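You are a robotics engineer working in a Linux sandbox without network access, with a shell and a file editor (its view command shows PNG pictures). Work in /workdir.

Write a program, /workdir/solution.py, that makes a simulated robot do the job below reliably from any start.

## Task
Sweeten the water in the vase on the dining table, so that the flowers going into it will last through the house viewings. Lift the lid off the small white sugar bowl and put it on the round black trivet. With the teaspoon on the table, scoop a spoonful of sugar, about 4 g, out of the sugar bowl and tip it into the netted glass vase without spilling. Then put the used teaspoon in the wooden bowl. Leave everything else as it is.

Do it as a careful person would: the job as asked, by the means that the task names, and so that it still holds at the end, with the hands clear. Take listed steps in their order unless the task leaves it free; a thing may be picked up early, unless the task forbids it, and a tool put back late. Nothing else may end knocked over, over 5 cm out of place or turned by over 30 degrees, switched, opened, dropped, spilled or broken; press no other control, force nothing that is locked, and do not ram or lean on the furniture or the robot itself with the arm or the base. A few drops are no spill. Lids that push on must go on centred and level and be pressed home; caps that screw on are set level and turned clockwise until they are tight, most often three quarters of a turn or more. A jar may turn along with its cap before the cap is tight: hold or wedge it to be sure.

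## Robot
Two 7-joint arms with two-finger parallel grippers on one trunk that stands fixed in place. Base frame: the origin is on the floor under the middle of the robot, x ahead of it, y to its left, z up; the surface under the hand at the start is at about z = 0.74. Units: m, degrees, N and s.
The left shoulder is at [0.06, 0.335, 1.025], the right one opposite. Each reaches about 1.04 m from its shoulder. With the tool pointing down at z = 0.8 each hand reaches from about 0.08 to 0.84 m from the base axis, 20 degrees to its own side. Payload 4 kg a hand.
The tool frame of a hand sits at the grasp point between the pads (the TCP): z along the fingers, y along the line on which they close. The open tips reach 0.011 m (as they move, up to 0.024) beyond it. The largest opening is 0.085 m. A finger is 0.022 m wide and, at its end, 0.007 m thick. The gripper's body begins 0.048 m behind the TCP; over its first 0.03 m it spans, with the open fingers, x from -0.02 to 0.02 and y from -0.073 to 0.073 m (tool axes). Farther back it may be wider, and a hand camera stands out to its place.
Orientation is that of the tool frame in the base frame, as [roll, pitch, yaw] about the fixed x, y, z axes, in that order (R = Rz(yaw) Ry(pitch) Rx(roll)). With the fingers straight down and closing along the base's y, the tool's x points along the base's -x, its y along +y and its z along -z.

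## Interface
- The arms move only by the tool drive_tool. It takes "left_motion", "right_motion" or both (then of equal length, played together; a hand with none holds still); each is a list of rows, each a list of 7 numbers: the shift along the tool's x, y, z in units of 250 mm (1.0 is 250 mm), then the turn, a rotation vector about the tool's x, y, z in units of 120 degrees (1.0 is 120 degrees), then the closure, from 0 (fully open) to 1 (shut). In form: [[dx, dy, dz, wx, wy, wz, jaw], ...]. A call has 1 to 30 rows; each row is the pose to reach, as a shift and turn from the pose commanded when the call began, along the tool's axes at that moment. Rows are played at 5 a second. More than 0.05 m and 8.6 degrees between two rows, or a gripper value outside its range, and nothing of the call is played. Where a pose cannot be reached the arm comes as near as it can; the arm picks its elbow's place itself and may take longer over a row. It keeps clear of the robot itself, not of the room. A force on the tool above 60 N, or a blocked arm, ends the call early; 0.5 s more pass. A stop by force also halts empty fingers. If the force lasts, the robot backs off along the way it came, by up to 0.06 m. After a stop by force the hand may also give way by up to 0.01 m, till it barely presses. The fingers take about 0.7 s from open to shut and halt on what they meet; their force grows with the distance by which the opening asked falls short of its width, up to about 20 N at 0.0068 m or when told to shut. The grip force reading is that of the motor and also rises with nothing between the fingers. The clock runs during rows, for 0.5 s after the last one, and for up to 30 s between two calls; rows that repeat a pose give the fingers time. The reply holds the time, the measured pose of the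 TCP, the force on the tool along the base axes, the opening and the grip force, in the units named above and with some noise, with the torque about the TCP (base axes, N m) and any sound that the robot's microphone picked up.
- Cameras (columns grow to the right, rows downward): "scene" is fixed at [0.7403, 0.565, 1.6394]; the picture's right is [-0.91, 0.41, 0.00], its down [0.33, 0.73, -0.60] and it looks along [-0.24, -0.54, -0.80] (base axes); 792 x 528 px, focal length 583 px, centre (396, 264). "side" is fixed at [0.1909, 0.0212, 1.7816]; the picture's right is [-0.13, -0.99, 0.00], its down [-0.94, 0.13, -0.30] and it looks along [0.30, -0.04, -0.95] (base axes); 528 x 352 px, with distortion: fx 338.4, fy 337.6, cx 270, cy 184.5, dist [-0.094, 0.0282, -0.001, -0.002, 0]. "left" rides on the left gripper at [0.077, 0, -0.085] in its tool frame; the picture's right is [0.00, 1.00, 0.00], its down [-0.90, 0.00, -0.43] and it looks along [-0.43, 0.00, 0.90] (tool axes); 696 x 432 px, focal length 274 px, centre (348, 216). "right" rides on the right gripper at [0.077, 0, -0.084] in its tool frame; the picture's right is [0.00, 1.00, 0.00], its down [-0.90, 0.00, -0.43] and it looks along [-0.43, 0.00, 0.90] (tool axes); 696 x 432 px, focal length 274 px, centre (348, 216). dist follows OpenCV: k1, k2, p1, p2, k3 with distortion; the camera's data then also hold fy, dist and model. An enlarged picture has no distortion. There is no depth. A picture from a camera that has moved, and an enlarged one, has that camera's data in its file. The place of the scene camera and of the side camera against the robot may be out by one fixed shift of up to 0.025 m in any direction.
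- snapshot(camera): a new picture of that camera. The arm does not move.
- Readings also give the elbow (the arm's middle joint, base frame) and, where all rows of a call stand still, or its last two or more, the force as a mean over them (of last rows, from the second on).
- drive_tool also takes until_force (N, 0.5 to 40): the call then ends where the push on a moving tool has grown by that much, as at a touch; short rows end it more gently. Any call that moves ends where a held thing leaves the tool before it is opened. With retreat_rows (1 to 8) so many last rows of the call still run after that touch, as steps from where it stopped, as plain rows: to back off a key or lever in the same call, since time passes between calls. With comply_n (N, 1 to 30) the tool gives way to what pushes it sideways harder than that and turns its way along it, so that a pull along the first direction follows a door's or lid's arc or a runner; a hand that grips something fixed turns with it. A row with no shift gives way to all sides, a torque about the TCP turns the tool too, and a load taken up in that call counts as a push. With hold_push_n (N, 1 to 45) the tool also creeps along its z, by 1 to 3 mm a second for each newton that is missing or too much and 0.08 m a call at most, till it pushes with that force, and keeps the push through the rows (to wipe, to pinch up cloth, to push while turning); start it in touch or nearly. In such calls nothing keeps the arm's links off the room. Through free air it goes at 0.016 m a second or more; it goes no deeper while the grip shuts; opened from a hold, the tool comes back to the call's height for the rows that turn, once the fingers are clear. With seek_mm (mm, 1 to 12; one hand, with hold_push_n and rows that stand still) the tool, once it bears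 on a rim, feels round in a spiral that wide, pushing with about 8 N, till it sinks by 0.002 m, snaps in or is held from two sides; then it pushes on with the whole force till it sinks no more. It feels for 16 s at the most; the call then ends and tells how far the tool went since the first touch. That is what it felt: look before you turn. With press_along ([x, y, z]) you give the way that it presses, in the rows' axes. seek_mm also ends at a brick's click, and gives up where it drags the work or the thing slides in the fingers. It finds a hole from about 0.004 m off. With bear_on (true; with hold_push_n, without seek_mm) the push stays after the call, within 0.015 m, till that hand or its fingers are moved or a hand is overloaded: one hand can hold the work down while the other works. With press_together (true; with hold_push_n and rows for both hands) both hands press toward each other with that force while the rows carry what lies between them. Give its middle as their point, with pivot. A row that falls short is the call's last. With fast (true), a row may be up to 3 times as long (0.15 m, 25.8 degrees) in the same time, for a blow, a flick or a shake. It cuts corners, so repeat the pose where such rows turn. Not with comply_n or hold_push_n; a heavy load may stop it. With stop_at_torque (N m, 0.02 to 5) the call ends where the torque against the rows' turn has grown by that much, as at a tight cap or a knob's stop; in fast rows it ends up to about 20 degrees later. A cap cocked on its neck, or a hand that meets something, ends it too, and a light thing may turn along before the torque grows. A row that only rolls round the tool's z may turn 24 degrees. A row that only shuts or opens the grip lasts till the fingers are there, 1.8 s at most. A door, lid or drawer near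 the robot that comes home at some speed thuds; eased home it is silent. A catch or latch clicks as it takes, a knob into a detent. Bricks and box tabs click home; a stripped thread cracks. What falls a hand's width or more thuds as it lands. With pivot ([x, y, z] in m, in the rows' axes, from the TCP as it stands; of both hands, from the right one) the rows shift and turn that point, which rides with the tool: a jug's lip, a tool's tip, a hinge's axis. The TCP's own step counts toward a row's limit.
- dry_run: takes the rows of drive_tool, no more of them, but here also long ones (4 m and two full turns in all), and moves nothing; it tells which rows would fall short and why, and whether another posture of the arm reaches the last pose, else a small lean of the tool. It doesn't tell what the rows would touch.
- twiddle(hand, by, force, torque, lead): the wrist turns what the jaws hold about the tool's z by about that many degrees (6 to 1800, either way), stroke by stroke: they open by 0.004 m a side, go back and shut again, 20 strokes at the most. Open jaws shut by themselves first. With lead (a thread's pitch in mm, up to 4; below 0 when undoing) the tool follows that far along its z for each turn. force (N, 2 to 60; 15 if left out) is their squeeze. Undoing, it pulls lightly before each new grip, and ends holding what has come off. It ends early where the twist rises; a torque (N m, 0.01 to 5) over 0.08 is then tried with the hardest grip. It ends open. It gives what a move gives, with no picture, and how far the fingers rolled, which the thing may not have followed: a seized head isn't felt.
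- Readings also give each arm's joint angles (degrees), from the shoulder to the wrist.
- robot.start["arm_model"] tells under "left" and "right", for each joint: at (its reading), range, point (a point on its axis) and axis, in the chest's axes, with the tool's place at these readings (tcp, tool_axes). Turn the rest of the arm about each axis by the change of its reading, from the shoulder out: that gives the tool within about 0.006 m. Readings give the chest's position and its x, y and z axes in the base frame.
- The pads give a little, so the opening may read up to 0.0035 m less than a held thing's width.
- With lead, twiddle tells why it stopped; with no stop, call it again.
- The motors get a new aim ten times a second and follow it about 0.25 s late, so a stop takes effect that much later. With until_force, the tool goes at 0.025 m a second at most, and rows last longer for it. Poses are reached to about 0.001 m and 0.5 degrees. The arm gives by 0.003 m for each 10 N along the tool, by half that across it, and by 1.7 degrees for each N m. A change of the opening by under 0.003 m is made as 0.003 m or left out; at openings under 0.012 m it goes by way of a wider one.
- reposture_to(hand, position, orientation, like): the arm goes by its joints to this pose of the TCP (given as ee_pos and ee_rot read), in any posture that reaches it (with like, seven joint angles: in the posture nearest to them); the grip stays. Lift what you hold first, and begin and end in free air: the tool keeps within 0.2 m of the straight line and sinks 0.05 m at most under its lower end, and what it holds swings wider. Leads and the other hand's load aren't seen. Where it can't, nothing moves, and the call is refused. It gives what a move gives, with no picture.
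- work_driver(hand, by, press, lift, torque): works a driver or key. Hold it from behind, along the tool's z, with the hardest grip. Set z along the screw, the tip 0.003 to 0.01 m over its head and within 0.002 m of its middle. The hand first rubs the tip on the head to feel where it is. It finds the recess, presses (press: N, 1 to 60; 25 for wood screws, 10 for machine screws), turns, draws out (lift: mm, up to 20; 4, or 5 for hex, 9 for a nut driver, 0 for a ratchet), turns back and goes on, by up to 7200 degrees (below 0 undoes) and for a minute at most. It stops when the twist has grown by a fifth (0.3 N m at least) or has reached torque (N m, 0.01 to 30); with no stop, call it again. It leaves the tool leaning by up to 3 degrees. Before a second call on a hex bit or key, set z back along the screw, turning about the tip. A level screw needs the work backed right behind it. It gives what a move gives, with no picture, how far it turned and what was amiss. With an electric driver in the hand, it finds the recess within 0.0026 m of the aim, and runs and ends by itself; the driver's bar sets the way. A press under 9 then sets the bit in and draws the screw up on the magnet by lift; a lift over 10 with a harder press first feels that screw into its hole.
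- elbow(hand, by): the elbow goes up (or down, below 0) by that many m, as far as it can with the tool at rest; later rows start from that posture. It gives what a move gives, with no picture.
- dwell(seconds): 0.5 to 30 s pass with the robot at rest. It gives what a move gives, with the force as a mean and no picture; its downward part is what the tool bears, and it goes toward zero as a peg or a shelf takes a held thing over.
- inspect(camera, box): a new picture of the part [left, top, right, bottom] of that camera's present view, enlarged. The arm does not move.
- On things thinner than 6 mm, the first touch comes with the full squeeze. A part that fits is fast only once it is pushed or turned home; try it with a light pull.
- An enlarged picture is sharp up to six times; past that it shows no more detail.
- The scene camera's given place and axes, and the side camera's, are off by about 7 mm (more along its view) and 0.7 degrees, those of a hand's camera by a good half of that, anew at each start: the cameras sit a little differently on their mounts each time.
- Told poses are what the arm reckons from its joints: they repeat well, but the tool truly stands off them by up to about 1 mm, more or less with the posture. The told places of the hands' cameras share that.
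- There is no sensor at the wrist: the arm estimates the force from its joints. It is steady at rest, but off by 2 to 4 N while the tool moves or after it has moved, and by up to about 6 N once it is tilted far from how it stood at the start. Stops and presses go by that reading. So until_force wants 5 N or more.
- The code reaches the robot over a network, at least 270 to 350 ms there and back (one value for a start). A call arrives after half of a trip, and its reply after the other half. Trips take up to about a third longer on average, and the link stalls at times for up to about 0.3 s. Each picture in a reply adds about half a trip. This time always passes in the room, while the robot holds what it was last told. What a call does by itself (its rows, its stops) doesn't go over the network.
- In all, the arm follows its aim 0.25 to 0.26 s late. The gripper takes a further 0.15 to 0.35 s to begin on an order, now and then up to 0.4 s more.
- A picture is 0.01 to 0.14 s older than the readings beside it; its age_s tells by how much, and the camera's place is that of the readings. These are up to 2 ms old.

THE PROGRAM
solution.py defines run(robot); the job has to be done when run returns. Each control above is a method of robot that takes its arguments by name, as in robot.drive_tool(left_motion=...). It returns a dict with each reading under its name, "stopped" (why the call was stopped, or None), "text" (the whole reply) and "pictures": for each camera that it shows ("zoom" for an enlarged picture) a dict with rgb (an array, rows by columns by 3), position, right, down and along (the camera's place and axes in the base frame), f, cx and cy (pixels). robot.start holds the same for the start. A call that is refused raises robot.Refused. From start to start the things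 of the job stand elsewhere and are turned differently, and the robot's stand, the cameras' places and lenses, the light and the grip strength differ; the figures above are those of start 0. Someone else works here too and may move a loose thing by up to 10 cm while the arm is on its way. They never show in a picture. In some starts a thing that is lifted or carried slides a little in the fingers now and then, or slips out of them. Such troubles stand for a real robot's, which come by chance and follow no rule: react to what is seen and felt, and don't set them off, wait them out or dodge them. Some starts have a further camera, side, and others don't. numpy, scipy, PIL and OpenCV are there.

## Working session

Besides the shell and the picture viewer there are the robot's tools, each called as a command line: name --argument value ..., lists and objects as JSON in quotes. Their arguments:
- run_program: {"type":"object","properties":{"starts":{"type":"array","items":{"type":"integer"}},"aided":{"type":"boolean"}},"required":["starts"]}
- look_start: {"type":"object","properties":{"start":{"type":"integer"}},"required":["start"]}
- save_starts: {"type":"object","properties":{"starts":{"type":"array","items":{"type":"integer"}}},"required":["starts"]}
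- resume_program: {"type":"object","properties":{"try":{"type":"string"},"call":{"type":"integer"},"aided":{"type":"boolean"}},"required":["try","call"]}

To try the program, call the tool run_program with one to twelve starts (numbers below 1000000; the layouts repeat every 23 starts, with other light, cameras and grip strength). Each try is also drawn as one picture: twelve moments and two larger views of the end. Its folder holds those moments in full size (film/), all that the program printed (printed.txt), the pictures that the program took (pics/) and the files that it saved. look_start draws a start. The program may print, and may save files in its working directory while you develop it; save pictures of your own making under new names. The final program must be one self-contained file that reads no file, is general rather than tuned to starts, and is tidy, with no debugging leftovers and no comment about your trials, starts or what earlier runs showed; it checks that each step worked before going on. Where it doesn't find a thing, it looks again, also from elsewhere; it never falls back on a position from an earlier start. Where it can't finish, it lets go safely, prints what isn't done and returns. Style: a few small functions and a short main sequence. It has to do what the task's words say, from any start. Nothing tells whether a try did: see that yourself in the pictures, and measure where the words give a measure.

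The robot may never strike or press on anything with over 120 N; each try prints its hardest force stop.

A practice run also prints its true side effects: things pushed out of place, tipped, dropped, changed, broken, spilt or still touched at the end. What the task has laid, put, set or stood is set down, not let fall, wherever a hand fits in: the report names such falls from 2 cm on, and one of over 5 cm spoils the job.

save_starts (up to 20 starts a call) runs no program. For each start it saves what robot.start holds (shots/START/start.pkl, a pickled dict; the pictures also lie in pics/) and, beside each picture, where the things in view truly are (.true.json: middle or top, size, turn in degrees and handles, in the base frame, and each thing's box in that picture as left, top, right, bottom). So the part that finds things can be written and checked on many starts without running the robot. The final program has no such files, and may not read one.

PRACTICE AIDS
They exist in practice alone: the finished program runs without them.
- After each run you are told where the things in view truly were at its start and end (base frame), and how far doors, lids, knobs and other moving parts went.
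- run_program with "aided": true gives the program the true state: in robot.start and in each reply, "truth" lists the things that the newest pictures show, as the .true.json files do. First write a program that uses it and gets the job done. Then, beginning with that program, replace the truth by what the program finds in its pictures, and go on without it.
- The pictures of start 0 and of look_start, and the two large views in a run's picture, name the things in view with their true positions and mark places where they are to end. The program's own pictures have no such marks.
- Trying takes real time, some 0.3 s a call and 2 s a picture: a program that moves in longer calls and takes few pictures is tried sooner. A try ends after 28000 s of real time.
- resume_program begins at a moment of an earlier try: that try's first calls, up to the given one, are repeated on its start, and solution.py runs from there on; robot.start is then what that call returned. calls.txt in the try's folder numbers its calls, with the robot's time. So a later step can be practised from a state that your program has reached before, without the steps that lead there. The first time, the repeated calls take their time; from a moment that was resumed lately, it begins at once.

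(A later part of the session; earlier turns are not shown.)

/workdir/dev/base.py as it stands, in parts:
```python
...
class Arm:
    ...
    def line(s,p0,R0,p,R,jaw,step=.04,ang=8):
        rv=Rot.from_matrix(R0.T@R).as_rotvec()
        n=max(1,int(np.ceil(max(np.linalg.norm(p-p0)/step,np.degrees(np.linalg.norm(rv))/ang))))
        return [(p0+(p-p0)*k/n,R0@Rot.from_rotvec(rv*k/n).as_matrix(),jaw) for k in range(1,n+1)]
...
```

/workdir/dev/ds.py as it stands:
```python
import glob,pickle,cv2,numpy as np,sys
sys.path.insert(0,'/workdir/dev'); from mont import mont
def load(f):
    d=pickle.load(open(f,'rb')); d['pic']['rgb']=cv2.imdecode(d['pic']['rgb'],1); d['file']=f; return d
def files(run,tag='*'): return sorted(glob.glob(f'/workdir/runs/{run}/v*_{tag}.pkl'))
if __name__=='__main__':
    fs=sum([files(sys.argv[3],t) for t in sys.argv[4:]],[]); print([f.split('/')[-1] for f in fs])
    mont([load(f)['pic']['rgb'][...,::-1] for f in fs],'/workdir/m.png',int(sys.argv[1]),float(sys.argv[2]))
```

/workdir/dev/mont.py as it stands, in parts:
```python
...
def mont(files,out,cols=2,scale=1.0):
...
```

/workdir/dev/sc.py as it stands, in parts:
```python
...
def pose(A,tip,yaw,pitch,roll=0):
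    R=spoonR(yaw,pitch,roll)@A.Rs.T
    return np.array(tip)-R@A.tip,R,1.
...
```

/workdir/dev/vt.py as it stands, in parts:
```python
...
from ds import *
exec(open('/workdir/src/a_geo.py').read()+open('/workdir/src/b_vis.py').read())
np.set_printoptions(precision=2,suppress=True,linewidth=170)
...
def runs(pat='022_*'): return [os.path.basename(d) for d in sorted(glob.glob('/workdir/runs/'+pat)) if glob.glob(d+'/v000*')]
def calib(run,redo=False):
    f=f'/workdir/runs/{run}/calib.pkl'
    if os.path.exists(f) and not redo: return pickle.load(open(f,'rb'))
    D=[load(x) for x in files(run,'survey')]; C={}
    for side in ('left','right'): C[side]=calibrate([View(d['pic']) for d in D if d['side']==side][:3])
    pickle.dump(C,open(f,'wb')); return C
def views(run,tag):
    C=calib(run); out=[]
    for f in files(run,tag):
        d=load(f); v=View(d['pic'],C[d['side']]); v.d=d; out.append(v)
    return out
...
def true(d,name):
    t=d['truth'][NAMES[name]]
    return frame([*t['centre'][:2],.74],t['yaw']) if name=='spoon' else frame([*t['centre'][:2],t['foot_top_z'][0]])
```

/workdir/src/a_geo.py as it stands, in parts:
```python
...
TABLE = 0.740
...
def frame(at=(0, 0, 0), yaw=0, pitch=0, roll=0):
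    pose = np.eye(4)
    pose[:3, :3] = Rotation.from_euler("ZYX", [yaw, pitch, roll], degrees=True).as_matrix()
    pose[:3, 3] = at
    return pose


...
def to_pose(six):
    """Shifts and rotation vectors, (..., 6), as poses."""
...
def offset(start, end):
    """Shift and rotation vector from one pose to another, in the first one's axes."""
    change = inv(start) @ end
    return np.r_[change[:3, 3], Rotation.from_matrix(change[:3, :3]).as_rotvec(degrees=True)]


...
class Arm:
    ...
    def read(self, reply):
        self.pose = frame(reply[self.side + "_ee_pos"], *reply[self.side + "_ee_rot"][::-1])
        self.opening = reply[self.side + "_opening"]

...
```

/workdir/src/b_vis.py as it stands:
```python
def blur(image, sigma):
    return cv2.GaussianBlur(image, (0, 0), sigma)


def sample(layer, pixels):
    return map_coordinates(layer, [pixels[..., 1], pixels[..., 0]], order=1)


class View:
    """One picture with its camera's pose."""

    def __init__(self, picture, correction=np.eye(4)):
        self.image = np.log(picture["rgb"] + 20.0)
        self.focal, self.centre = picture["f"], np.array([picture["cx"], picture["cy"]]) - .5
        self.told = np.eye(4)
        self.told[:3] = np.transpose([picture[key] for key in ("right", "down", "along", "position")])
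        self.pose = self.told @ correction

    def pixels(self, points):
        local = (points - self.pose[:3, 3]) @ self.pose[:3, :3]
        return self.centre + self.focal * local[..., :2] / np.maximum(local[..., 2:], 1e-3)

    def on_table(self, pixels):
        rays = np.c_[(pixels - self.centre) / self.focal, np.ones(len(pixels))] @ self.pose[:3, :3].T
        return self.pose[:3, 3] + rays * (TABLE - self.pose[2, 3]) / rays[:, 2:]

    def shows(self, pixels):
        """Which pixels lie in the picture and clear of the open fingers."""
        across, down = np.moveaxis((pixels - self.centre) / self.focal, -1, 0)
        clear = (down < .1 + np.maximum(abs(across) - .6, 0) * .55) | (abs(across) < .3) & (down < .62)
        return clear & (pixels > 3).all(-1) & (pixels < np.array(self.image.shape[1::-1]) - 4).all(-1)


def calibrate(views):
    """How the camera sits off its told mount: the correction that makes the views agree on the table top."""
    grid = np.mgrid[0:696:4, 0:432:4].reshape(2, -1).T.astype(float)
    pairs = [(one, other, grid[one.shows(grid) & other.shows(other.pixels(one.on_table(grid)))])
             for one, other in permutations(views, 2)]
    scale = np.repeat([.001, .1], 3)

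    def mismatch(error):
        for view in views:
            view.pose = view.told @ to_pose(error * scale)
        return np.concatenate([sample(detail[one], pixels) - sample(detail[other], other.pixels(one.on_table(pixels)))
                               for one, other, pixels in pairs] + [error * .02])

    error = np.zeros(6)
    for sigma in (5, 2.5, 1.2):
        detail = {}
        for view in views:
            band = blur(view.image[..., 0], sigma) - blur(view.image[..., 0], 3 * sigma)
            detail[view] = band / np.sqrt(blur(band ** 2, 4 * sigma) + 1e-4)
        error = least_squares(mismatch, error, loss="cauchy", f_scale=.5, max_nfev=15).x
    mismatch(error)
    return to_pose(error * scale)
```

```bash
cd /workdir; cat > /tmp/c.py <<'E'
exec(open('/workdir/dev/vt.py').read())
ims=[]
for r in ('022_start0','022_start20','022_start15'):
    for tag,name,z,rad in (('lid','lid',.008,.06),('sugarbowl','sugar bowl',.065,.07),('vase','vase',.198,.07),('spoon','spoon',.008,.08)):
        v=views(r,tag)[0]; P=true(v.d,name); g=np.linspace(rad,-rad,430); X,Y=np.meshgrid(g,g,indexing='ij')
        pts=np.stack([X,Y,X*0+z],-1)@P[:3,:3].T+P[:3,3]; u=v.pixels(pts).astype(np.float32)
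        im=cv2.remap(v.d['pic']['rgb'],u[...,0],u[...,1],cv2.INTER_CUBIC)[...,::-1].copy()
        cv2.drawMarker(im,(215,215),(0,255,0),0,20,1)
        if name!='spoon': cv2.circle(im,(215,215),int(.0405/rad*215),(0,255,0),1)
        ims.append(im)
mont(ims,'/workdir/m.png',4,1)
E
python3 /tmp/c.py
```

```text
(no output)
```

View /workdir/m.png

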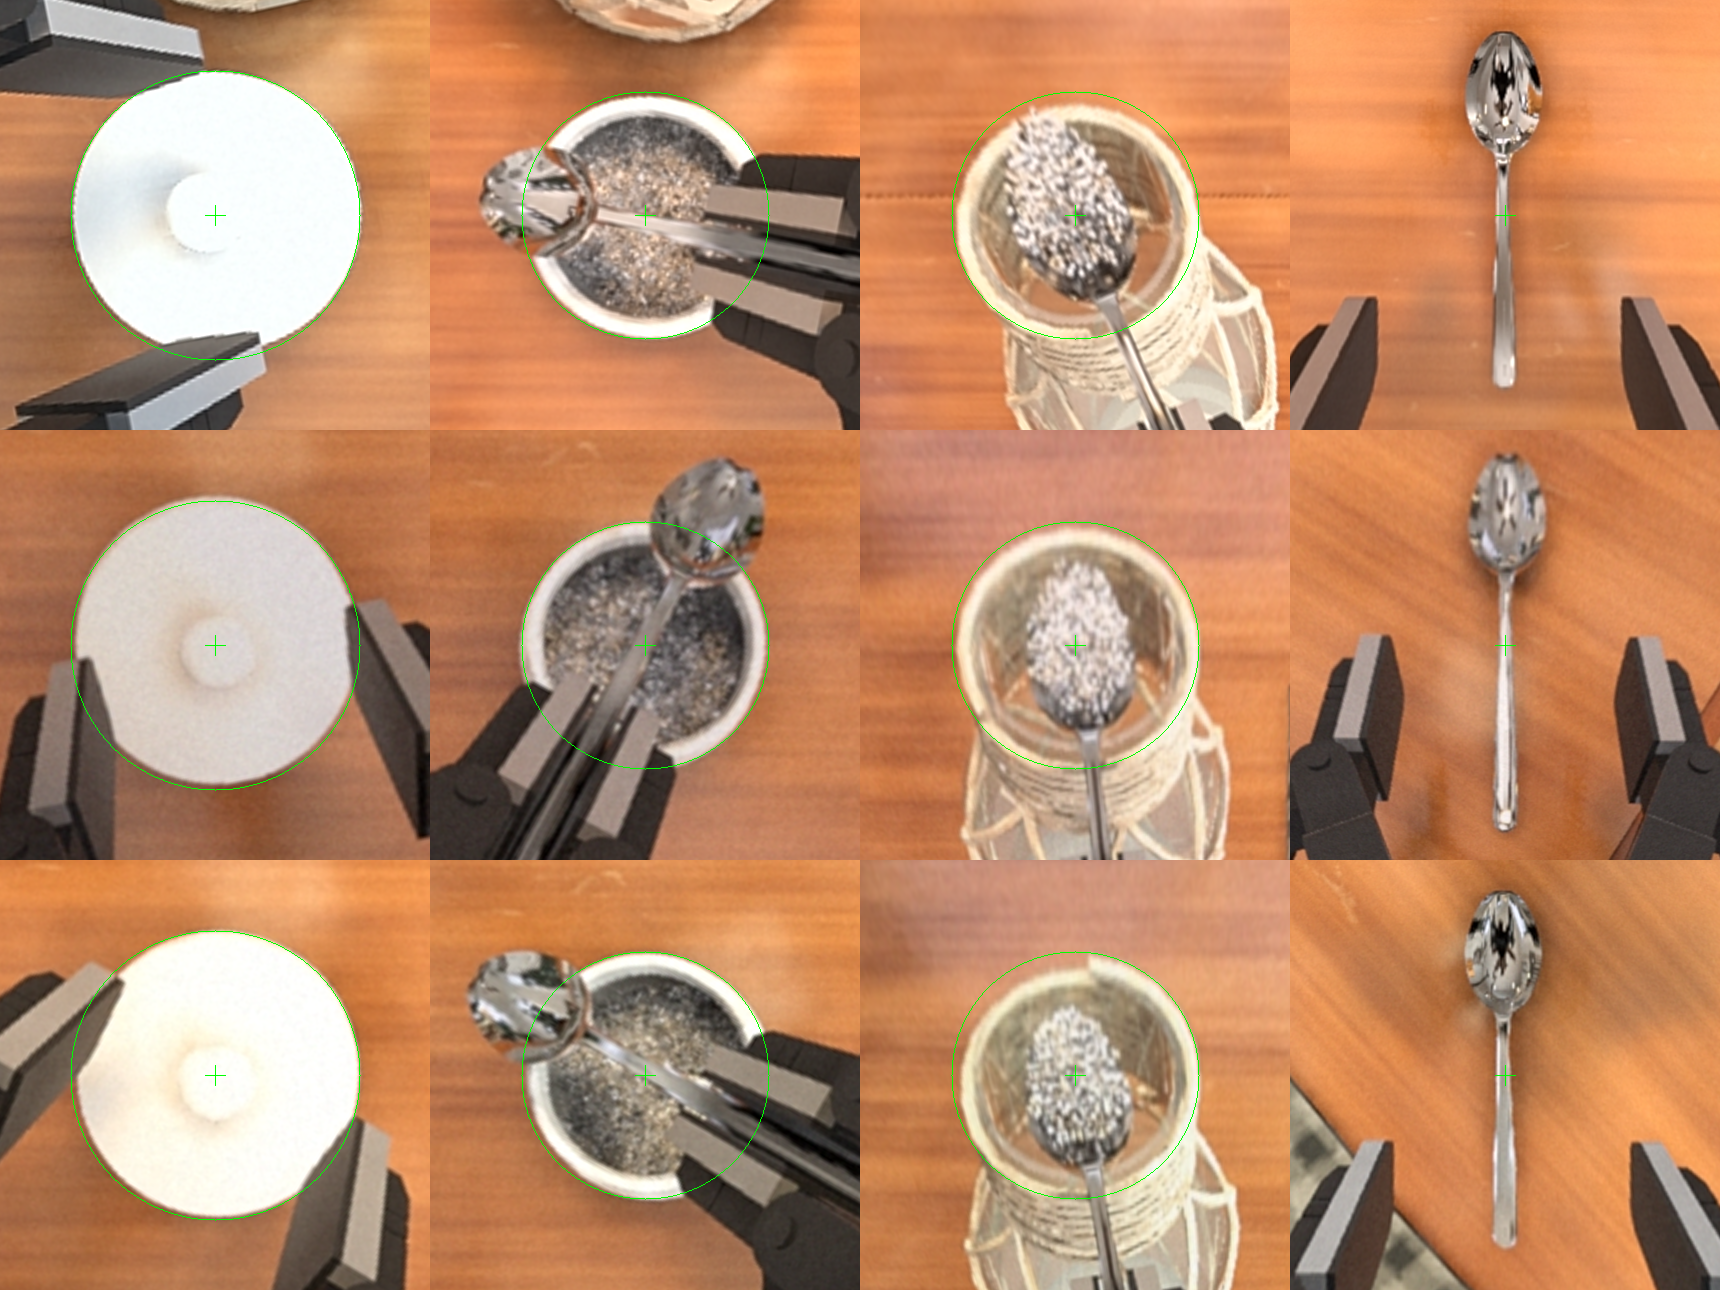

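```bash
cd /workdir; python3 - <<'E'
s=open('src/b_vis.py').read()
s=s.replace('np.log(picture["rgb"] + 20.0)','picture["rgb"].astype(np.float32) / 255')
s=s.replace('''            band = blur(view.image[..., 0], sigma) - blur(view.image[..., 0], 3 * sigma)
            detail[view] = band / np.sqrt(blur(band ** 2, 4 * sigma) + 1e-4)''','''            red = view.image[..., 0].astype(float)
            band = blur(red, sigma) - blur(red, 3 * sigma)
            detail[view] = band / np.sqrt(blur(band ** 2, 4 * sigma) + 4e-5)''')
s=s.replace('rays * (TABLE - self.pose[2, 3])','rays * (TABLE + .0015 - self.pose[2, 3])')
s=s.replace('''class View:''','''def edges(image, sigma, faint):
    """Edge directions as complex numbers of twice the normal's angle; size 1 if strong, 1/2 if faint."""
    smooth = blur(image, sigma)
    slope = cv2.Sobel(smooth, -1, 1, 0) + 1j * cv2.Sobel(smooth, -1, 0, 1)
    return (slope ** 2).sum(-1) / ((abs(slope) ** 2).sum(-1) + (8 * faint / sigma) ** 2)


def outline(*lines):
    """Lines of points as short strokes, (stroke, end, xyz)."""
    return np.concatenate([np.stack([line[:-1], line[1:]], 1) for line in lines])


def rings(*sizes):
    angle = np.linspace(0, 2 * np.pi, 61)
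    return outline(*[np.c_[r * np.cos(angle), r * np.sin(angle), np.full(61, z)] for r, z in sizes])


def spoon_outline():
    """Both sides of the spoon from the handle's end to the tip, from its half width and height in mm."""
    along, half, high = np.array([
        (-70, 0, 2), (-69.5, 3, 2), (-67, 4.4, 2), (-50, 4.5, 2.3), (-33, 4, 4.5), (0, 3.1, 11), (15, 2.3, 13.5), (22, 2.3, 13),
        (25, 5, 11.3), (28, 9.5, 10.3), (33, 12.8, 9.5), (42, 14.5, 8.7), (52, 13.4, 8.7), (60, 10.7, 9), (66, 6.8, 9.5),
        (69, 3.3, 9.8), (70, 0, 10)]).T / 1000
    steps = np.linspace(0, len(along) - 1, 49)
    side = np.transpose([np.interp(steps, range(len(along)), values) for values in (along, half, high)])
    return outline(side, side * (1, -1, 1))


OUTLINE = {"lid": rings((.04, .008)), "sugar bowl": rings((.0405, .063), (.0335, .064)),
           "trivet": rings((.09, .016), (.081, .018)), "vase": rings((.0405, .195), (.0345, .197)),
           "wooden bowl": rings((.087, .112), (.082, .113)), "spoon": spoon_outline()}


class View:''')
s+='''

def search(views, name, near, reach, cell=.002):
    """The place within reach of a pose, at its height, where a thing's outline fits the views best, and how well."""
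    strokes = OUTLINE[name]
    side = np.arange(-reach - .1, reach + .1, cell)
    plane = np.dstack([*np.meshgrid(side, side), np.full((len(side),) * 2, strokes[..., 2].mean())]) + near[:3, 3]
    field = seen = 0
    for view in views:
        pixels = view.pixels(plane).astype(np.float32)
        shown = view.shows(pixels)
        field += shown * edges(cv2.remap(blur(view.image, .7), pixels, None, cv2.INTER_LINEAR), 1, .03)
        seen += shown
    field /= np.sqrt(np.maximum(seen, 1))
    found = []
    for yaw in range(0, 360, 6) if name == "spoon" else [0]:
        flat = (strokes[..., 0] + 1j * strokes[..., 1]) * np.exp(1j * np.radians(yaw)) / cell
        middle, along = flat.mean(1) + 50.5 + 50.5j, np.diff(flat)[:, 0]
        stamp = np.zeros((101, 101), complex)
        np.add.at(stamp, (middle.imag.astype(int), middle.real.astype(int)), -(along / abs(along)) ** 2 / len(strokes))
        fit = (cv2.filter2D(field.real, -1, stamp.real) + cv2.filter2D(field.imag, -1, stamp.imag))[50:-50, 50:-50]
        row, column = np.unravel_index(fit.argmax(), fit.shape)
        found.append((fit.max(), frame(near[:3, 3] + (side[column + 50], side[row + 50], 0), yaw)))
        if DEBUG is not None: DEBUG.append(fit)
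    return max(found, key=lambda one: one[0])
DEBUG = None
'''
open('src/b_vis.py','w').write(s)
E
python3 - <<'E'
exec(open('/workdir/dev/vt.py').read())
for r in runs('02[12]_*'):
    calib(r,True); V=views(r,'survey'); o=r[4:].ljust(8); t=time.time()
    for name,z in (('lid',.798),('trivet',.74),('vase',.74),('wooden bowl',.741),('spoon',.74)):
        DEBUG=[]; sc,P=search(V,name,frame((.65,.05,z)),.75); T=true(V[0].d,name); e=offset(T,P)
        F=np.max(DEBUG,0); ry,cx=np.unravel_index(F.argmax(),F.shape); F[max(0,ry-25):ry+25,max(0,cx-25):cx+25]=0
        o+=f"| {name[:4]} {sc:.2f}/{F.max():.2f} {norm(e[:2])*1000:3.0f}"+(f" {e[5]:.0f}" if name=='spoon' else ' ')
    print(o,round(time.time()-t))
E
```

```text
start21 | lid 1.18/0.58   2 | triv 1.08/0.40   0 | vase 0.91/0.36   2 | wood 0.91/0.53   1 | spoo 1.09/0.78   1 -2 6
start4  | lid 1.45/0.60   3 | triv 0.85/0.45   2 | vase 0.86/0.57   1 | wood 0.76/0.30   4 | spoo 0.62/0.61 834 -38 6
start6  | lid 1.34/0.63   2 | triv 1.12/0.41   0 | vase 0.98/0.49   2 | wood 0.90/0.61   2 | spoo 0.83/0.82   2 -2 6
start0  | lid 0.98/0.64   3 | triv 1.15/0.41   0 | vase 1.43/0.46   1 | wood 1.00/0.52   3 | spoo 0.93/0.76   1 -1 6
start13 | lid 0.82/0.57   3 | triv 0.92/0.47   2 | vase 0.99/0.40   1 | wood 0.77/0.46   2 | spoo 0.74/0.68   1 2 6
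start15 | lid 1.31/0.63   2 | triv 0.97/0.42   2 | vase 1.08/0.46   4 | wood 0.95/0.49   4 | spoo 1.09/0.74   1 0 6
start19 | lid 1.01/0.66   3 | triv 1.03/0.38   3 | vase 1.36/0.39   2 | wood 1.07/0.55   2 | spoo 1.17/0.75   1 0 7
start2  | lid 1.11/0.66   0 | triv 1.04/0.48   2 | vase 1.11/0.50   2 | wood 0.93/0.55   2 | spoo 0.73/0.71 685 164 6
start20 | lid 1.58/0.55   2 | triv 0.73/0.35   2 | vase 0.79/0.38   4 | wood 0.69/0.40   1 | spoo 0.75/0.73   5 4 6
start6  | lid 1.22/0.68   2 | triv 1.09/0.43   0 | vase 1.47/0.53   2 | wood 1.12/0.40   2 | spoo 0.92/0.83   2 -2 6
start9  | lid 0.95/0.63   3 | triv 1.05/0.53   2 | vase 1.53/0.44   1 | wood 1.06/0.61   1 | spoo 0.83/0.75   3 -0 6
```

```bash
cd /workdir; python3 - <<'E'
s=open('src/b_vis.py').read()
i=s.index('def edges'); j=s.index('def outline')
s=s[:i]+'''def edges(image, sigma):
    """Two complex layers: the direction of any edge, as twice its normal's angle, and the way
    in which the wood's orange gives way to grey. Their size tends to 1 where the edge is clear."""
    smooth = blur(image, sigma)
    layers = np.dstack([smooth, smooth[..., 2] / (smooth[..., 0] + smooth[..., 2] + .1)])
    slope = (cv2.Sobel(layers, -1, 1, 0) + 1j * cv2.Sobel(layers, -1, 0, 1)) * sigma
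    colour, grey = slope[..., :3], slope[..., 3]
    return (colour ** 2).sum(-1) / ((abs(colour) ** 2).sum(-1) + FA ** 2), grey / np.hypot(abs(grey), FB)
FA, FB = .25, .15


'''+s[j:]
s=s.replace('return outline(side, side * (1, -1, 1))','return outline(side[::-1], side * (1, -1, 1))')
s=s.replace('"""Lines of points as short strokes, (stroke, end, xyz)."""','"""Lines of points, anticlockwise from above, as short strokes: (stroke, end, xyz)."""')
i=s.index('def search')
s=s[:i]+'''def search(views, name, near, reach, cell=.002):
    """How well a thing's outline fits the views at best, within reach of a pose and at its height, and where."""
    strokes = OUTLINE[name]
    side = np.arange(-reach - 50 * cell, reach + 50 * cell, cell)
    plane = np.dstack([*np.meshgrid(side, side), np.full((len(side),) * 2, strokes[..., 2].mean())]) + near[:3, 3]
    fields = seen = 0
    for view in views:
        pixels = view.pixels(plane).astype(np.float32)
        shown = view.shows(pixels)
        fields += shown * np.array(edges(cv2.remap(blur(view.image, .7), pixels, None, cv2.INTER_LINEAR), 1))
        seen += shown
    fields /= np.sqrt(np.maximum(seen, 1))
    found = []
    for yaw in range(0, 360, 6) if name == "spoon" else [0]:
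        flat = (strokes[..., 0] + 1j * strokes[..., 1]) * np.exp(1j * np.radians(yaw)) / cell
        middle, inward = flat.mean(1) + 50.5 + 50.5j, 1j * np.exp(1j * np.angle(flat[:, 1] - flat[:, 0]))
        fit = 0
        for field, wanted in zip(fields, (inward ** 2, inward * GREYER[name])):
            stamp = np.zeros((101, 101), np.complex64)
            np.add.at(stamp, (middle.imag.astype(int), middle.real.astype(int)), wanted / len(strokes))
            fit += (cv2.filter2D(field.real, -1, stamp.real) + cv2.filter2D(field.imag, -1, stamp.imag))[50:-50, 50:-50]
        row, column = np.unravel_index(fit.argmax(), fit.shape)
        found.append((fit.max(), frame(near[:3, 3] + (side[column + 50], side[row + 50], 0), yaw)))
        if DEBUG is not None: DEBUG.append(fit)
    return max(found, key=lambda one: one[0])
DEBUG = None
GREYER = {"lid": 1, "sugar bowl": 1, "trivet": 0, "vase": 0, "wooden bowl": 0, "spoon": 1}


def match(view, fields, name, poses):
    """How well a thing's outline lies on a view's edges, for each of some poses."""
    points = np.einsum("pij,sej->psei", poses[:, :3, :3], OUTLINE[name]) + poses[:, None, None, :3, 3]
    ends = view.pixels(points)
    inward = -1j * np.exp(1j * np.angle((ends[:, :, 1] - ends[:, :, 0]) @ (1, 1j)))
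    direction, grey = (sample(field, ends.mean(2)) for field in fields)
    return (direction / inward ** 2 + GREYER[name] * grey / inward).real.mean(1)


def refine(views, name, pose, slack):
    """Shift and turn a pose, by about the slack (mm and degrees) at most, till the outline fits best."""
    random, scale = np.random.default_rng(0), np.multiply(slack, np.repeat([.001, 1], 3))
    tries = random.normal(size=(600, 6))
    for sigma in (4, 2, 1):
        fields = [edges(view.image, sigma * max(1, view.focal / 600)) for view in views]
        for _ in range(5):
            poses = pose @ to_pose(tries * scale)
            fit = np.mean([match(view, field, name, poses) for view, field in zip(views, fields)], 0)
            best = tries[np.argsort(PRIOR * (tries ** 2).sum(1) - fit)[:30]]
            tries = random.multivariate_normal(best.mean(0), 1.5 * np.cov(best.T), 200)
    return fit.max(), pose @ to_pose(best.mean(0) * scale)
PRIOR = .003
'''
open('src/b_vis.py','w').write(s)
E
cat > /tmp/s.py <<'E'
exec(open('/workdir/dev/vt.py').read())
def srch(V,name,near,reach):
    global DEBUG
    DEBUG=[]; sc,P=search(V,name,near,reach)
    F=np.max(DEBUG,0); ry,cx=np.unravel_index(F.argmax(),F.shape); F[max(0,ry-25):ry+25,max(0,cx-25):cx+25]=0
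    return sc,F.max(),P
for r in runs(sys.argv[1]):
    V=views(r,'survey'); o=r[4:].ljust(8); t=time.time()
    for name,z in (('lid',.798),('trivet',.74),('vase',.74),('wooden bowl',.741),('spoon',.74)):
        sc,s2,P=srch(V,name,frame((.65,.05,z)),.75); e=offset(true(V[0].d,name),P)
        o+=f"| {name[:4]} {sc:.2f}/{s2:.2f} {norm(e[:2])*1000:3.0f}"+(f" {e[5]:.0f}" if name=='spoon' else ' ')
    print(o,round(time.time()-t))
E
python3 /tmp/s.py '02[12]_*'
cat > /tmp/h.py <<'E'
exec(open('/tmp/s.py').read().split('for r in runs')[0])
for name in sys.argv[2:]:
  print(name)
  for r in runs(sys.argv[1]):
    o=r[4:].ljust(8); t=time.time()
    for v in views(r,name.replace(' ','')):
        T=true(v.d,name); sc,s2,P=srch([v],name,frame(T[:3,3]+(.011,-.007,0)),.13)
        f,P=refine([v],name,P,(2,2,0 if name=='spoon' else 2,0,0,3 if name=='spoon' else 0)); e=offset(T,P)
        o+=f"| {sc:.2f}/{s2:.2f} f{f:.2f} {e[0]*1e3:4.1f} {e[1]*1e3:4.1f} {e[2]*1e3+e[5]:4.1f} "
    print(o,round(time.time()-t,1))
E
python3 /tmp/h.py '02[12]_*' lid trivet 'sugar bowl' vase 'wooden bowl' spoon
```

```text
start21 | lid 2.13/0.82   2 | triv 1.06/0.40   0 | vase 0.90/0.36   2 | wood 0.89/0.52   1 | spoo 2.46/1.29   1 -2 9
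start4  | lid 2.69/0.99   3 | triv 0.84/0.44   2 | vase 0.85/0.56   1 | wood 0.76/0.29   4 | spoo 1.36/1.10   4 -2 9
start6  | lid 2.51/0.88   2 | triv 1.11/0.40   0 | vase 0.97/0.49   2 | wood 0.89/0.61   2 | spoo 1.97/1.35   2 -2 9
start0  | lid 1.85/0.88   2 | triv 1.14/0.40   0 | vase 1.42/0.46   1 | wood 0.98/0.51   3 | spoo 2.02/1.30   1 -1 9
start13 | lid 1.56/0.94   3 | triv 0.90/0.46   2 | vase 0.98/0.39   1 | wood 0.76/0.45   2 | spoo 1.77/1.10   1 2 9
start15 | lid 2.44/0.82   2 | triv 0.96/0.41   2 | vase 1.07/0.45   4 | wood 0.94/0.48   4 | spoo 2.49/1.41   1 0 9
start19 | lid 1.89/0.89   2 | triv 1.01/0.38   3 | vase 1.35/0.39   2 | wood 1.05/0.54   2 | spoo 2.52/1.38   1 0 9
start2  | lid 2.01/0.75   0 | triv 1.02/0.47   2 | vase 1.10/0.49   2 | wood 0.91/0.54   2 | spoo 1.31/1.30 727 164 9
start20 | lid 2.90/0.91   0 | triv 0.71/0.34   2 | vase 0.78/0.37   4 | wood 0.67/0.39   1 | spoo 1.60/1.11   5 4 9
start6  | lid 2.27/0.87   0 | triv 1.07/0.43   0 | vase 1.46/0.52   2 | wood 1.10/0.40   2 | spoo 2.08/1.33   2 -2 9
start9  | lid 1.74/0.88   3 | triv 1.03/0.53   2 | vase 1.51/0.43   1 | wood 1.04/0.60   1 | spoo 1.98/1.24   3 -0 9
lid
start21 | 1.67/0.33 f1.47  0.1 -1.2 -4.4 | 1.73/0.61 f1.53 -0.0 -2.1 -1.4  0.5
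start4  | 1.74/0.50 f1.33 -1.4 -0.7 -3.1 | 1.80/0.54 f1.61 -1.7  0.3 -0.2  0.5
start6  | 1.73/0.59 f1.63 -0.4 -1.5 -0.5 | 1.76/0.62 f1.63  0.4 -1.2 -0.3  0.5
start0  | 1.71/0.75 f1.23  2.1  0.2 -3.0 | 1.80/0.62 f1.65 -0.1  1.0  0.6  0.5
start13 | 1.74/0.48 f1.49 -0.1  0.5 -2.9 | 1.79/0.62 f1.63  0.4 -1.1 -0.9  0.5
start15 | 1.74/0.41 f1.42 -0.7 -1.9 -4.1 | 1.73/0.60 f1.53 -0.9 -2.2 -0.8  0.5
start19 | 1.67/0.52 f1.35  1.6 -0.9 -4.9 | 1.73/0.51 f1.54  2.3 -0.7 -1.9  0.5
start2  | 1.69/0.43 f1.62  0.3  0.4 -0.0 | 1.67/0.61 f1.37  0.0  1.9 -1.9  0.5
start20 | 1.71/0.46 f1.52  1.1 -0.8 -2.0 | 1.74/0.53 f1.59  1.7 -0.8  1.0  0.5
start6  | 1.70/0.58 f1.47  0.1 -0.4 -3.3 | 1.75/0.61 f1.46  0.5 -1.5 -1.5  0.5
start9  | 1.71/0.66 f1.46 -0.1  0.3 -2.9 | 1.81/0.62 f1.62 -0.5 -0.8  0.5  0.5
trivet
start21 | 0.37/0.13 f0.19  2.4 -1.3  1.6  0.4
start4  | 0.38/0.15 f0.35 -0.3  1.3  4.2  0.4
start6  | 0.36/0.14 f0.25  2.8 -0.4  2.9  0.4
start0  | 0.37/0.14 f0.24  2.8 -0.6  3.1  0.4
start13 | 0.41/0.14 f0.22  2.7 -0.2  1.9  0.4
start15 | 0.40/0.14 f0.24  2.3 -1.2  1.1  0.4
start19 | 0.41/0.14 f0.23  5.1 -1.0  2.3  0.4
start2  | 0.40/0.13 f0.28  1.0 -0.3  1.6  0.4
start20 | 0.32/0.11 f0.21  3.6  0.0  3.4  0.4
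start6  | 0.36/0.14 f0.25  2.5  0.9  3.0  0.4
start9  | 0.39/0.13 f0.27  0.9 -1.4  2.4  0.4
sugar bowl
start21 | 0.68/0.27 f0.42  2.9  1.6  2.8  0.4
start4  | 0.62/0.28 f0.35 -1.5  5.7  2.5  0.4
start6  | 0.69/0.51 f0.41  2.3 -0.5  3.6  0.4
start0  | 0.60/0.38 f0.37 -0.5  4.8  5.5  0.4
start13 | 0.69/0.42 f0.55  0.5 -0.0  4.7  0.4
start15 | 0.61/0.28 f0.37  1.5  1.6  3.8  0.4
start19 | 0.68/0.47 f0.46  2.7 -0.2  1.1  0.4
start2  | 0.75/0.24 f0.61  1.1 -1.6  2.3  0.4
start20 | 0.67/0.40 f0.39  2.2 -1.9  4.7  0.4
start6  | 0.71/0.58 f0.47  1.0  1.4  2.0  0.4
start9  | 0.63/0.39 f0.55  0.5 -1.0  3.0  0.4
vase
start21 | 0.58/0.24 f0.54  4.7  1.5 -0.9  0.4
start4  | 0.58/0.27 f0.48  4.5  1.8 -0.6  0.4
start6   0.0
start0  | 0.74/0.26 f0.64  1.3  3.7 -0.0  0.4
start13 | 0.51/0.30 f0.44 -1.8 -2.6 -3.6  0.4
start15 | 0.70/0.26 f0.68  0.4 -1.1  0.8  0.4
start19 | 0.58/0.28 f0.49  1.5  3.1  1.4  0.4
start2  | 0.61/0.24 f0.47  2.2  0.7  1.0  0.4
start20 | 0.72/0.27 f0.65  3.7  0.6  0.8  0.4
start6  | 0.61/0.24 f0.52  0.1 -0.2  0.8  0.4
start9  | 0.73/0.25 f0.65  4.3 -0.7 -0.9  0.4
wooden bowl
start21 | 0.45/0.23 f0.36 -0.9  2.1 -1.2  0.4
start4  | 0.53/0.20 f0.46 -2.3  0.6  3.0  0.4
start6   0.0
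start0  | 0.48/0.18 f0.42 -2.3  1.9  2.5  0.4
start13 | 0.49/0.14 f0.47  0.5 -0.5 -1.1  0.4
start15 | 0.56/0.17 f0.38 -1.1  0.5  2.2  0.4
start19 | 0.49/0.17 f0.43 -1.4  1.1  1.2  0.4
start2  | 0.51/0.21 f0.50 -1.1  0.0  0.9  0.4
start20 | 0.42/0.13 f0.41 -0.4  0.5  2.4  0.4
start6  | 0.48/0.21 f0.36 -3.2  2.5  3.4  0.4
start9  | 0.49/0.18 f0.42  1.0 -2.3  2.1  0.4
spoon
start21 | 1.39/0.80 f1.47  1.3 -0.8  0.6  0.9
start4  | 1.23/0.71 f1.00  2.1 -1.6  0.8 | 1.58/0.79 f1.34  2.5  0.1  1.1 | 1.41/0.82 f1.32  2.2  0.8  1.3  2.7
start6  | 1.03/0.66 f1.07  1.5  0.9  0.7 | 1.35/0.75 f1.34  1.7  0.3  0.5 | 1.32/0.75 f1.35  1.2 -0.6  1.2  2.6
start0  | 1.41/0.73 f1.54 -0.3  0.6  0.1 | 1.49/0.77 f1.53  0.4 -0.1 -0.0  1.8
start13 | 1.40/0.73 f1.49  0.3 -0.2  0.6 | 1.52/0.72 f1.41  1.7 -0.9  0.4  1.8
start15 | 1.45/0.73 f1.46  0.3  0.6  0.5 | 1.23/0.62 f1.31  0.6 -0.9 -0.5  1.8
start19 | 1.54/0.68 f1.62  1.9 -1.1  0.3 | 1.51/0.71 f1.43  2.3  0.4  0.4  1.8
start2  | 1.42/0.77 f1.51  0.6  0.0  0.6 | 1.56/0.76 f1.47  1.3 -0.3 -0.3  1.8
start20 | 1.57/0.81 f1.45  1.3 -0.4 -0.5 | 1.50/0.74 f1.36  0.8 -0.8 -1.8  1.9
start6  | 1.32/0.76 f1.38  0.9 -0.4 -0.0 | 1.34/0.74 f1.44  1.2  0.0 -0.0  1.9
start9  | 1.46/0.57 f1.37  2.7  0.6 -0.1 | 1.55/0.76 f1.51  0.8 -0.4 -0.2  1.9
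```

```bash
cd /workdir && cat mk.sh && cat src/a_geo.py
```

```text
#!/bin/bash
cd /workdir
case "$1" in
stub) cat src/a_geo.py dev/stub.py src/c_steps.py > solution.py;;
log) cat src/a_geo.py src/b_vis.py src/c_steps.py dev/log.py > solution.py;;
*) cat src/a_geo.py src/b_vis.py src/c_steps.py > solution.py;;
esac
python3 -m py_compile solution.py && wc -l solution.py
"""Put the sugar bowl's lid on the trivet, tip a spoonful of sugar into the vase,
and lay the teaspoon in the wooden bowl. Units are metres and degrees; poses are 4x4 matrices."""
from itertools import permutations

import cv2
import numpy as np
from numpy.linalg import inv, norm
from scipy.ndimage import map_coordinates
from scipy.optimize import least_squares
from scipy.spatial.transform import Rotation

TABLE = 0.740
SHOULDER = {"left": np.array([0.06, 0.335, 1.025]), "right": np.array([0.06, -0.335, 1.025])}
JOINT_SIGNS = {"left": (-1, 1, 1, 1, 1, 1, 1), "right": (1, 1, -1, 1, -1, 1, -1)}
UPPER_ARM, FOREARM, WRIST_TO_TCP = 0.4208, 0.3143, 0.3095
# Balls that cover the hand, its camera and the spoon: x, y, z in the tool frame, radius.
HAND = np.array([(0, 0, .01, .015), (0, 0, -.03, .035), (0, 0, -.08, .055), (0, 0, -.15, .05),
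                 (0, 0, -.23, .05), (0, 0, -.31, .06), (.08, 0, -.1, .04), (.035, 0, .09, .02)])
# The robot's own pole and arm bases as upright cylinders: x, y, top, radius.
TRUNK = [(0, 0, 2, .1), (.06, .335, 1.1, .1), (.06, -.335, 1.1, .1)]
# Radius and height of the round things. A thing's place is the middle of its foot.
SIZE = {"lid": (.039, .036), "sugar bowl": (.045, .065), "trivet": (.09, .018),
        "vase": (.066, .198), "wooden bowl": (.087, .113)}


class Trouble(Exception):
    """A step went otherwise than planned."""


def frame(at=(0, 0, 0), yaw=0, pitch=0, roll=0):
    pose = np.eye(4)
    pose[:3, :3] = Rotation.from_euler("ZYX", [yaw, pitch, roll], degrees=True).as_matrix()
    pose[:3, 3] = at
    return pose


def tool(at, heading, lean):
    """The hand leaning from straight down toward a heading, its camera ahead and on top."""
    return frame(at, heading, -lean, 180)


def raised(pose, by):
    return frame((0, 0, by)) @ pose


def at_least(pose, height):
    return raised(pose, max(0, height - pose[2, 3]))


def bearing(vector):
    return np.degrees(np.arctan2(vector[1], vector[0]))


def apart(one, other):
    return norm(one[:2, 3] - other[:2, 3])


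def to_pose(six):
    """Shifts and rotation vectors, (..., 6), as poses."""
    six = np.asarray(six, float)
    pose = np.zeros(six.shape[:-1] + (4, 4))
    pose[..., :3, :3] = Rotation.from_rotvec(six[..., 3:], degrees=True).as_matrix()
    pose[..., :3, 3], pose[..., 3, 3] = six[..., :3], 1
    return pose


def offset(start, end):
    """Shift and rotation vector from one pose to another, in the first one's axes."""
    change = inv(start) @ end
    return np.r_[change[:3, 3], Rotation.from_matrix(change[:3, :3]).as_rotvec(degrees=True)]


def between(poses, step=.04, turn=8):
    """Straight legs through the poses, cut into short steps."""
    path = []
    for start, end in zip(poses, poses[1:]):
        leg = offset(start, end)
        count = int(max(norm(leg[:3]) / step, norm(leg[3:]) / turn)) + 1
        path += [start @ to_pose(leg * (k + 1) / count) for k in range(count)]
    return path


def clearance(poses, things, posts=()):
    """The smallest gap between the hand at these poses and the things or further posts."""
    x, y, z = (np.array(poses)[:, :3] @ np.c_[HAND[:, :3], np.ones(len(HAND))].T).transpose(1, 0, 2)
    posts = [*posts] + [(*place[:2, 3], place[2, 3] + SIZE[name][1], SIZE[name][0])
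                        for name, place in things.items() if name in SIZE]
    return min((np.maximum(np.hypot(x - px, y - py) - radius, z - top) - HAND[:, 3]).min()
               for px, py, top, radius in posts)


def posture(side, pose):
    """Joint angles that reach a pose with the elbow up."""
    wrist = pose[:3, 3] - WRIST_TO_TCP * pose[:3, 2] - SHOULDER[side]
    cosine = (wrist @ wrist - UPPER_ARM ** 2 - FOREARM ** 2) / (2 * UPPER_ARM * FOREARM)
    elbow = np.arccos(np.clip(cosine, -1, 1))
    tilt = np.arccos(wrist[2] / norm(wrist)) - np.arctan2(FOREARM * np.sin(elbow), UPPER_ARM + FOREARM * np.cos(elbow))
    hand = inv(frame(yaw=bearing(wrist), pitch=np.degrees(tilt + elbow))) @ pose @ frame(yaw=180)
    angles = Rotation.from_matrix(hand[:3, :3]).as_euler("ZYZ", degrees=True)
    mirrored = (angles * (1, -1, 1) + (360, 180, 360)) % 360 - 180
    angles = min(angles, mirrored, key=lambda a: abs(a[0]) + abs(a[2]) / 2)
    return np.r_[bearing(wrist), np.degrees(tilt), 0, np.degrees(elbow), angles]


class Arm:
    def __init__(self, robot, side):
        self.robot, self.side, self.jaw = robot, side, 0.0
        self.held = None  # name of what the fingers hold
        self.grip = np.eye(4)  # the tool's pose in the frame of what it holds, or is about to
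        self.read(robot.start)
        self.camera = Camera(self)

    def read(self, reply):
        self.pose = frame(reply[self.side + "_ee_pos"], *reply[self.side + "_ee_rot"][::-1])
        self.opening = reply[self.side + "_opening"]

    def move(self, *poses, step=.04, turn=8, jaw=None, **touch):
        """Go through the poses. With until_force the move ends at a touch; any other stop is trouble."""
        self.jaw = self.jaw if jaw is None else jaw
        path = between([self.pose, *poses], step, turn)
        for first in range(0, len(path), 30):
            rows = [[*(offset(self.pose, pose) / np.repeat([.25, 120], 3)).tolist(), self.jaw]
                    for pose in path[first:first + 30]]
            reply = self.robot.drive_tool(**{self.side + "_motion": rows}, **touch)
            self.read(reply)
            if self.held and (self.opening < .0015 or "left the tool" in (reply["stopped"] or "")):
                name, self.held = self.held, None
                raise Trouble(f"the {name} slipped out")
            if reply["stopped"] and touch:
                return
            miss = offset(self.pose, path[first + len(rows) - 1])
            if reply["stopped"] or norm(miss[:3]) > .012 or norm(miss[3:]) > 4:
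                raise Trouble(reply["stopped"] or "the arm fell short of its aim")

    def carry(self, *poses, **how):
        """Move the gripped thing through these poses."""
        self.move(*[pose @ self.grip for pose in poses], **how)

    def fingers(self, jaw):
        self.move(self.pose, jaw=jaw)

    def swing(self, pose):
        """Go through free air into the elbow-up posture."""
        turn = Rotation.from_matrix(pose[:3, :3]).as_euler("xyz", degrees=True)
        like = posture(self.side, pose) * JOINT_SIGNS[self.side]
        self.read(self.robot.reposture_to(hand=self.side, position=pose[:3, 3].tolist(),
                                          orientation=turn.tolist(), like=like.tolist()))

    def ease(self, poses, things):
        """How far the arm keeps, with the gripped thing at these poses, from joint limits and obstacles: 1 is ample, below 0 won't do."""
        poses = np.array(poses) @ self.grip
        joints = np.abs([posture(self.side, pose) for pose in poses])
        room = min((joints[:, 3] - 18).min(), (np.array([140, 170, 112, 172]) - joints[:, 3:]).min())
        return min(room / 20, clearance(poses, things, TRUNK) / .04, 1)

    def ahead(self, place):
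        return bearing(place[:3, 3] - SHOULDER[self.side])

    def easiest(self, things, name, plan):
        """The easiest of the paths that plan(place, heading) offers at a thing, with its ease."""
        place = things[name]
        others = {other: at for other, at in things.items() if apart(at, place) > .05}
        paths = [path for aside in sorted(range(-100, 101, 10), key=abs)
                 for path in plan(place, self.ahead(place) + aside)]
        return max(((self.ease(path, others), path) for path in paths), key=lambda found: found[0])

    def travel(self, goal, things, **how):
        """Go up, across and down to a pose, no higher than the things on the way call for."""
        if not self.held and norm(offset(self.pose, goal)[3:]) > 100:
            self.move(at_least(self.pose, 1.05))
            self.swing(at_least(goal, 1.05))
        for height in np.arange(TABLE + .12, 1.1, .02):
            corners = [at_least(self.pose, height), at_least(goal, height)]
            if clearance(between(corners), things) > .025:
                break
        self.move(*corners, goal, **how)
```

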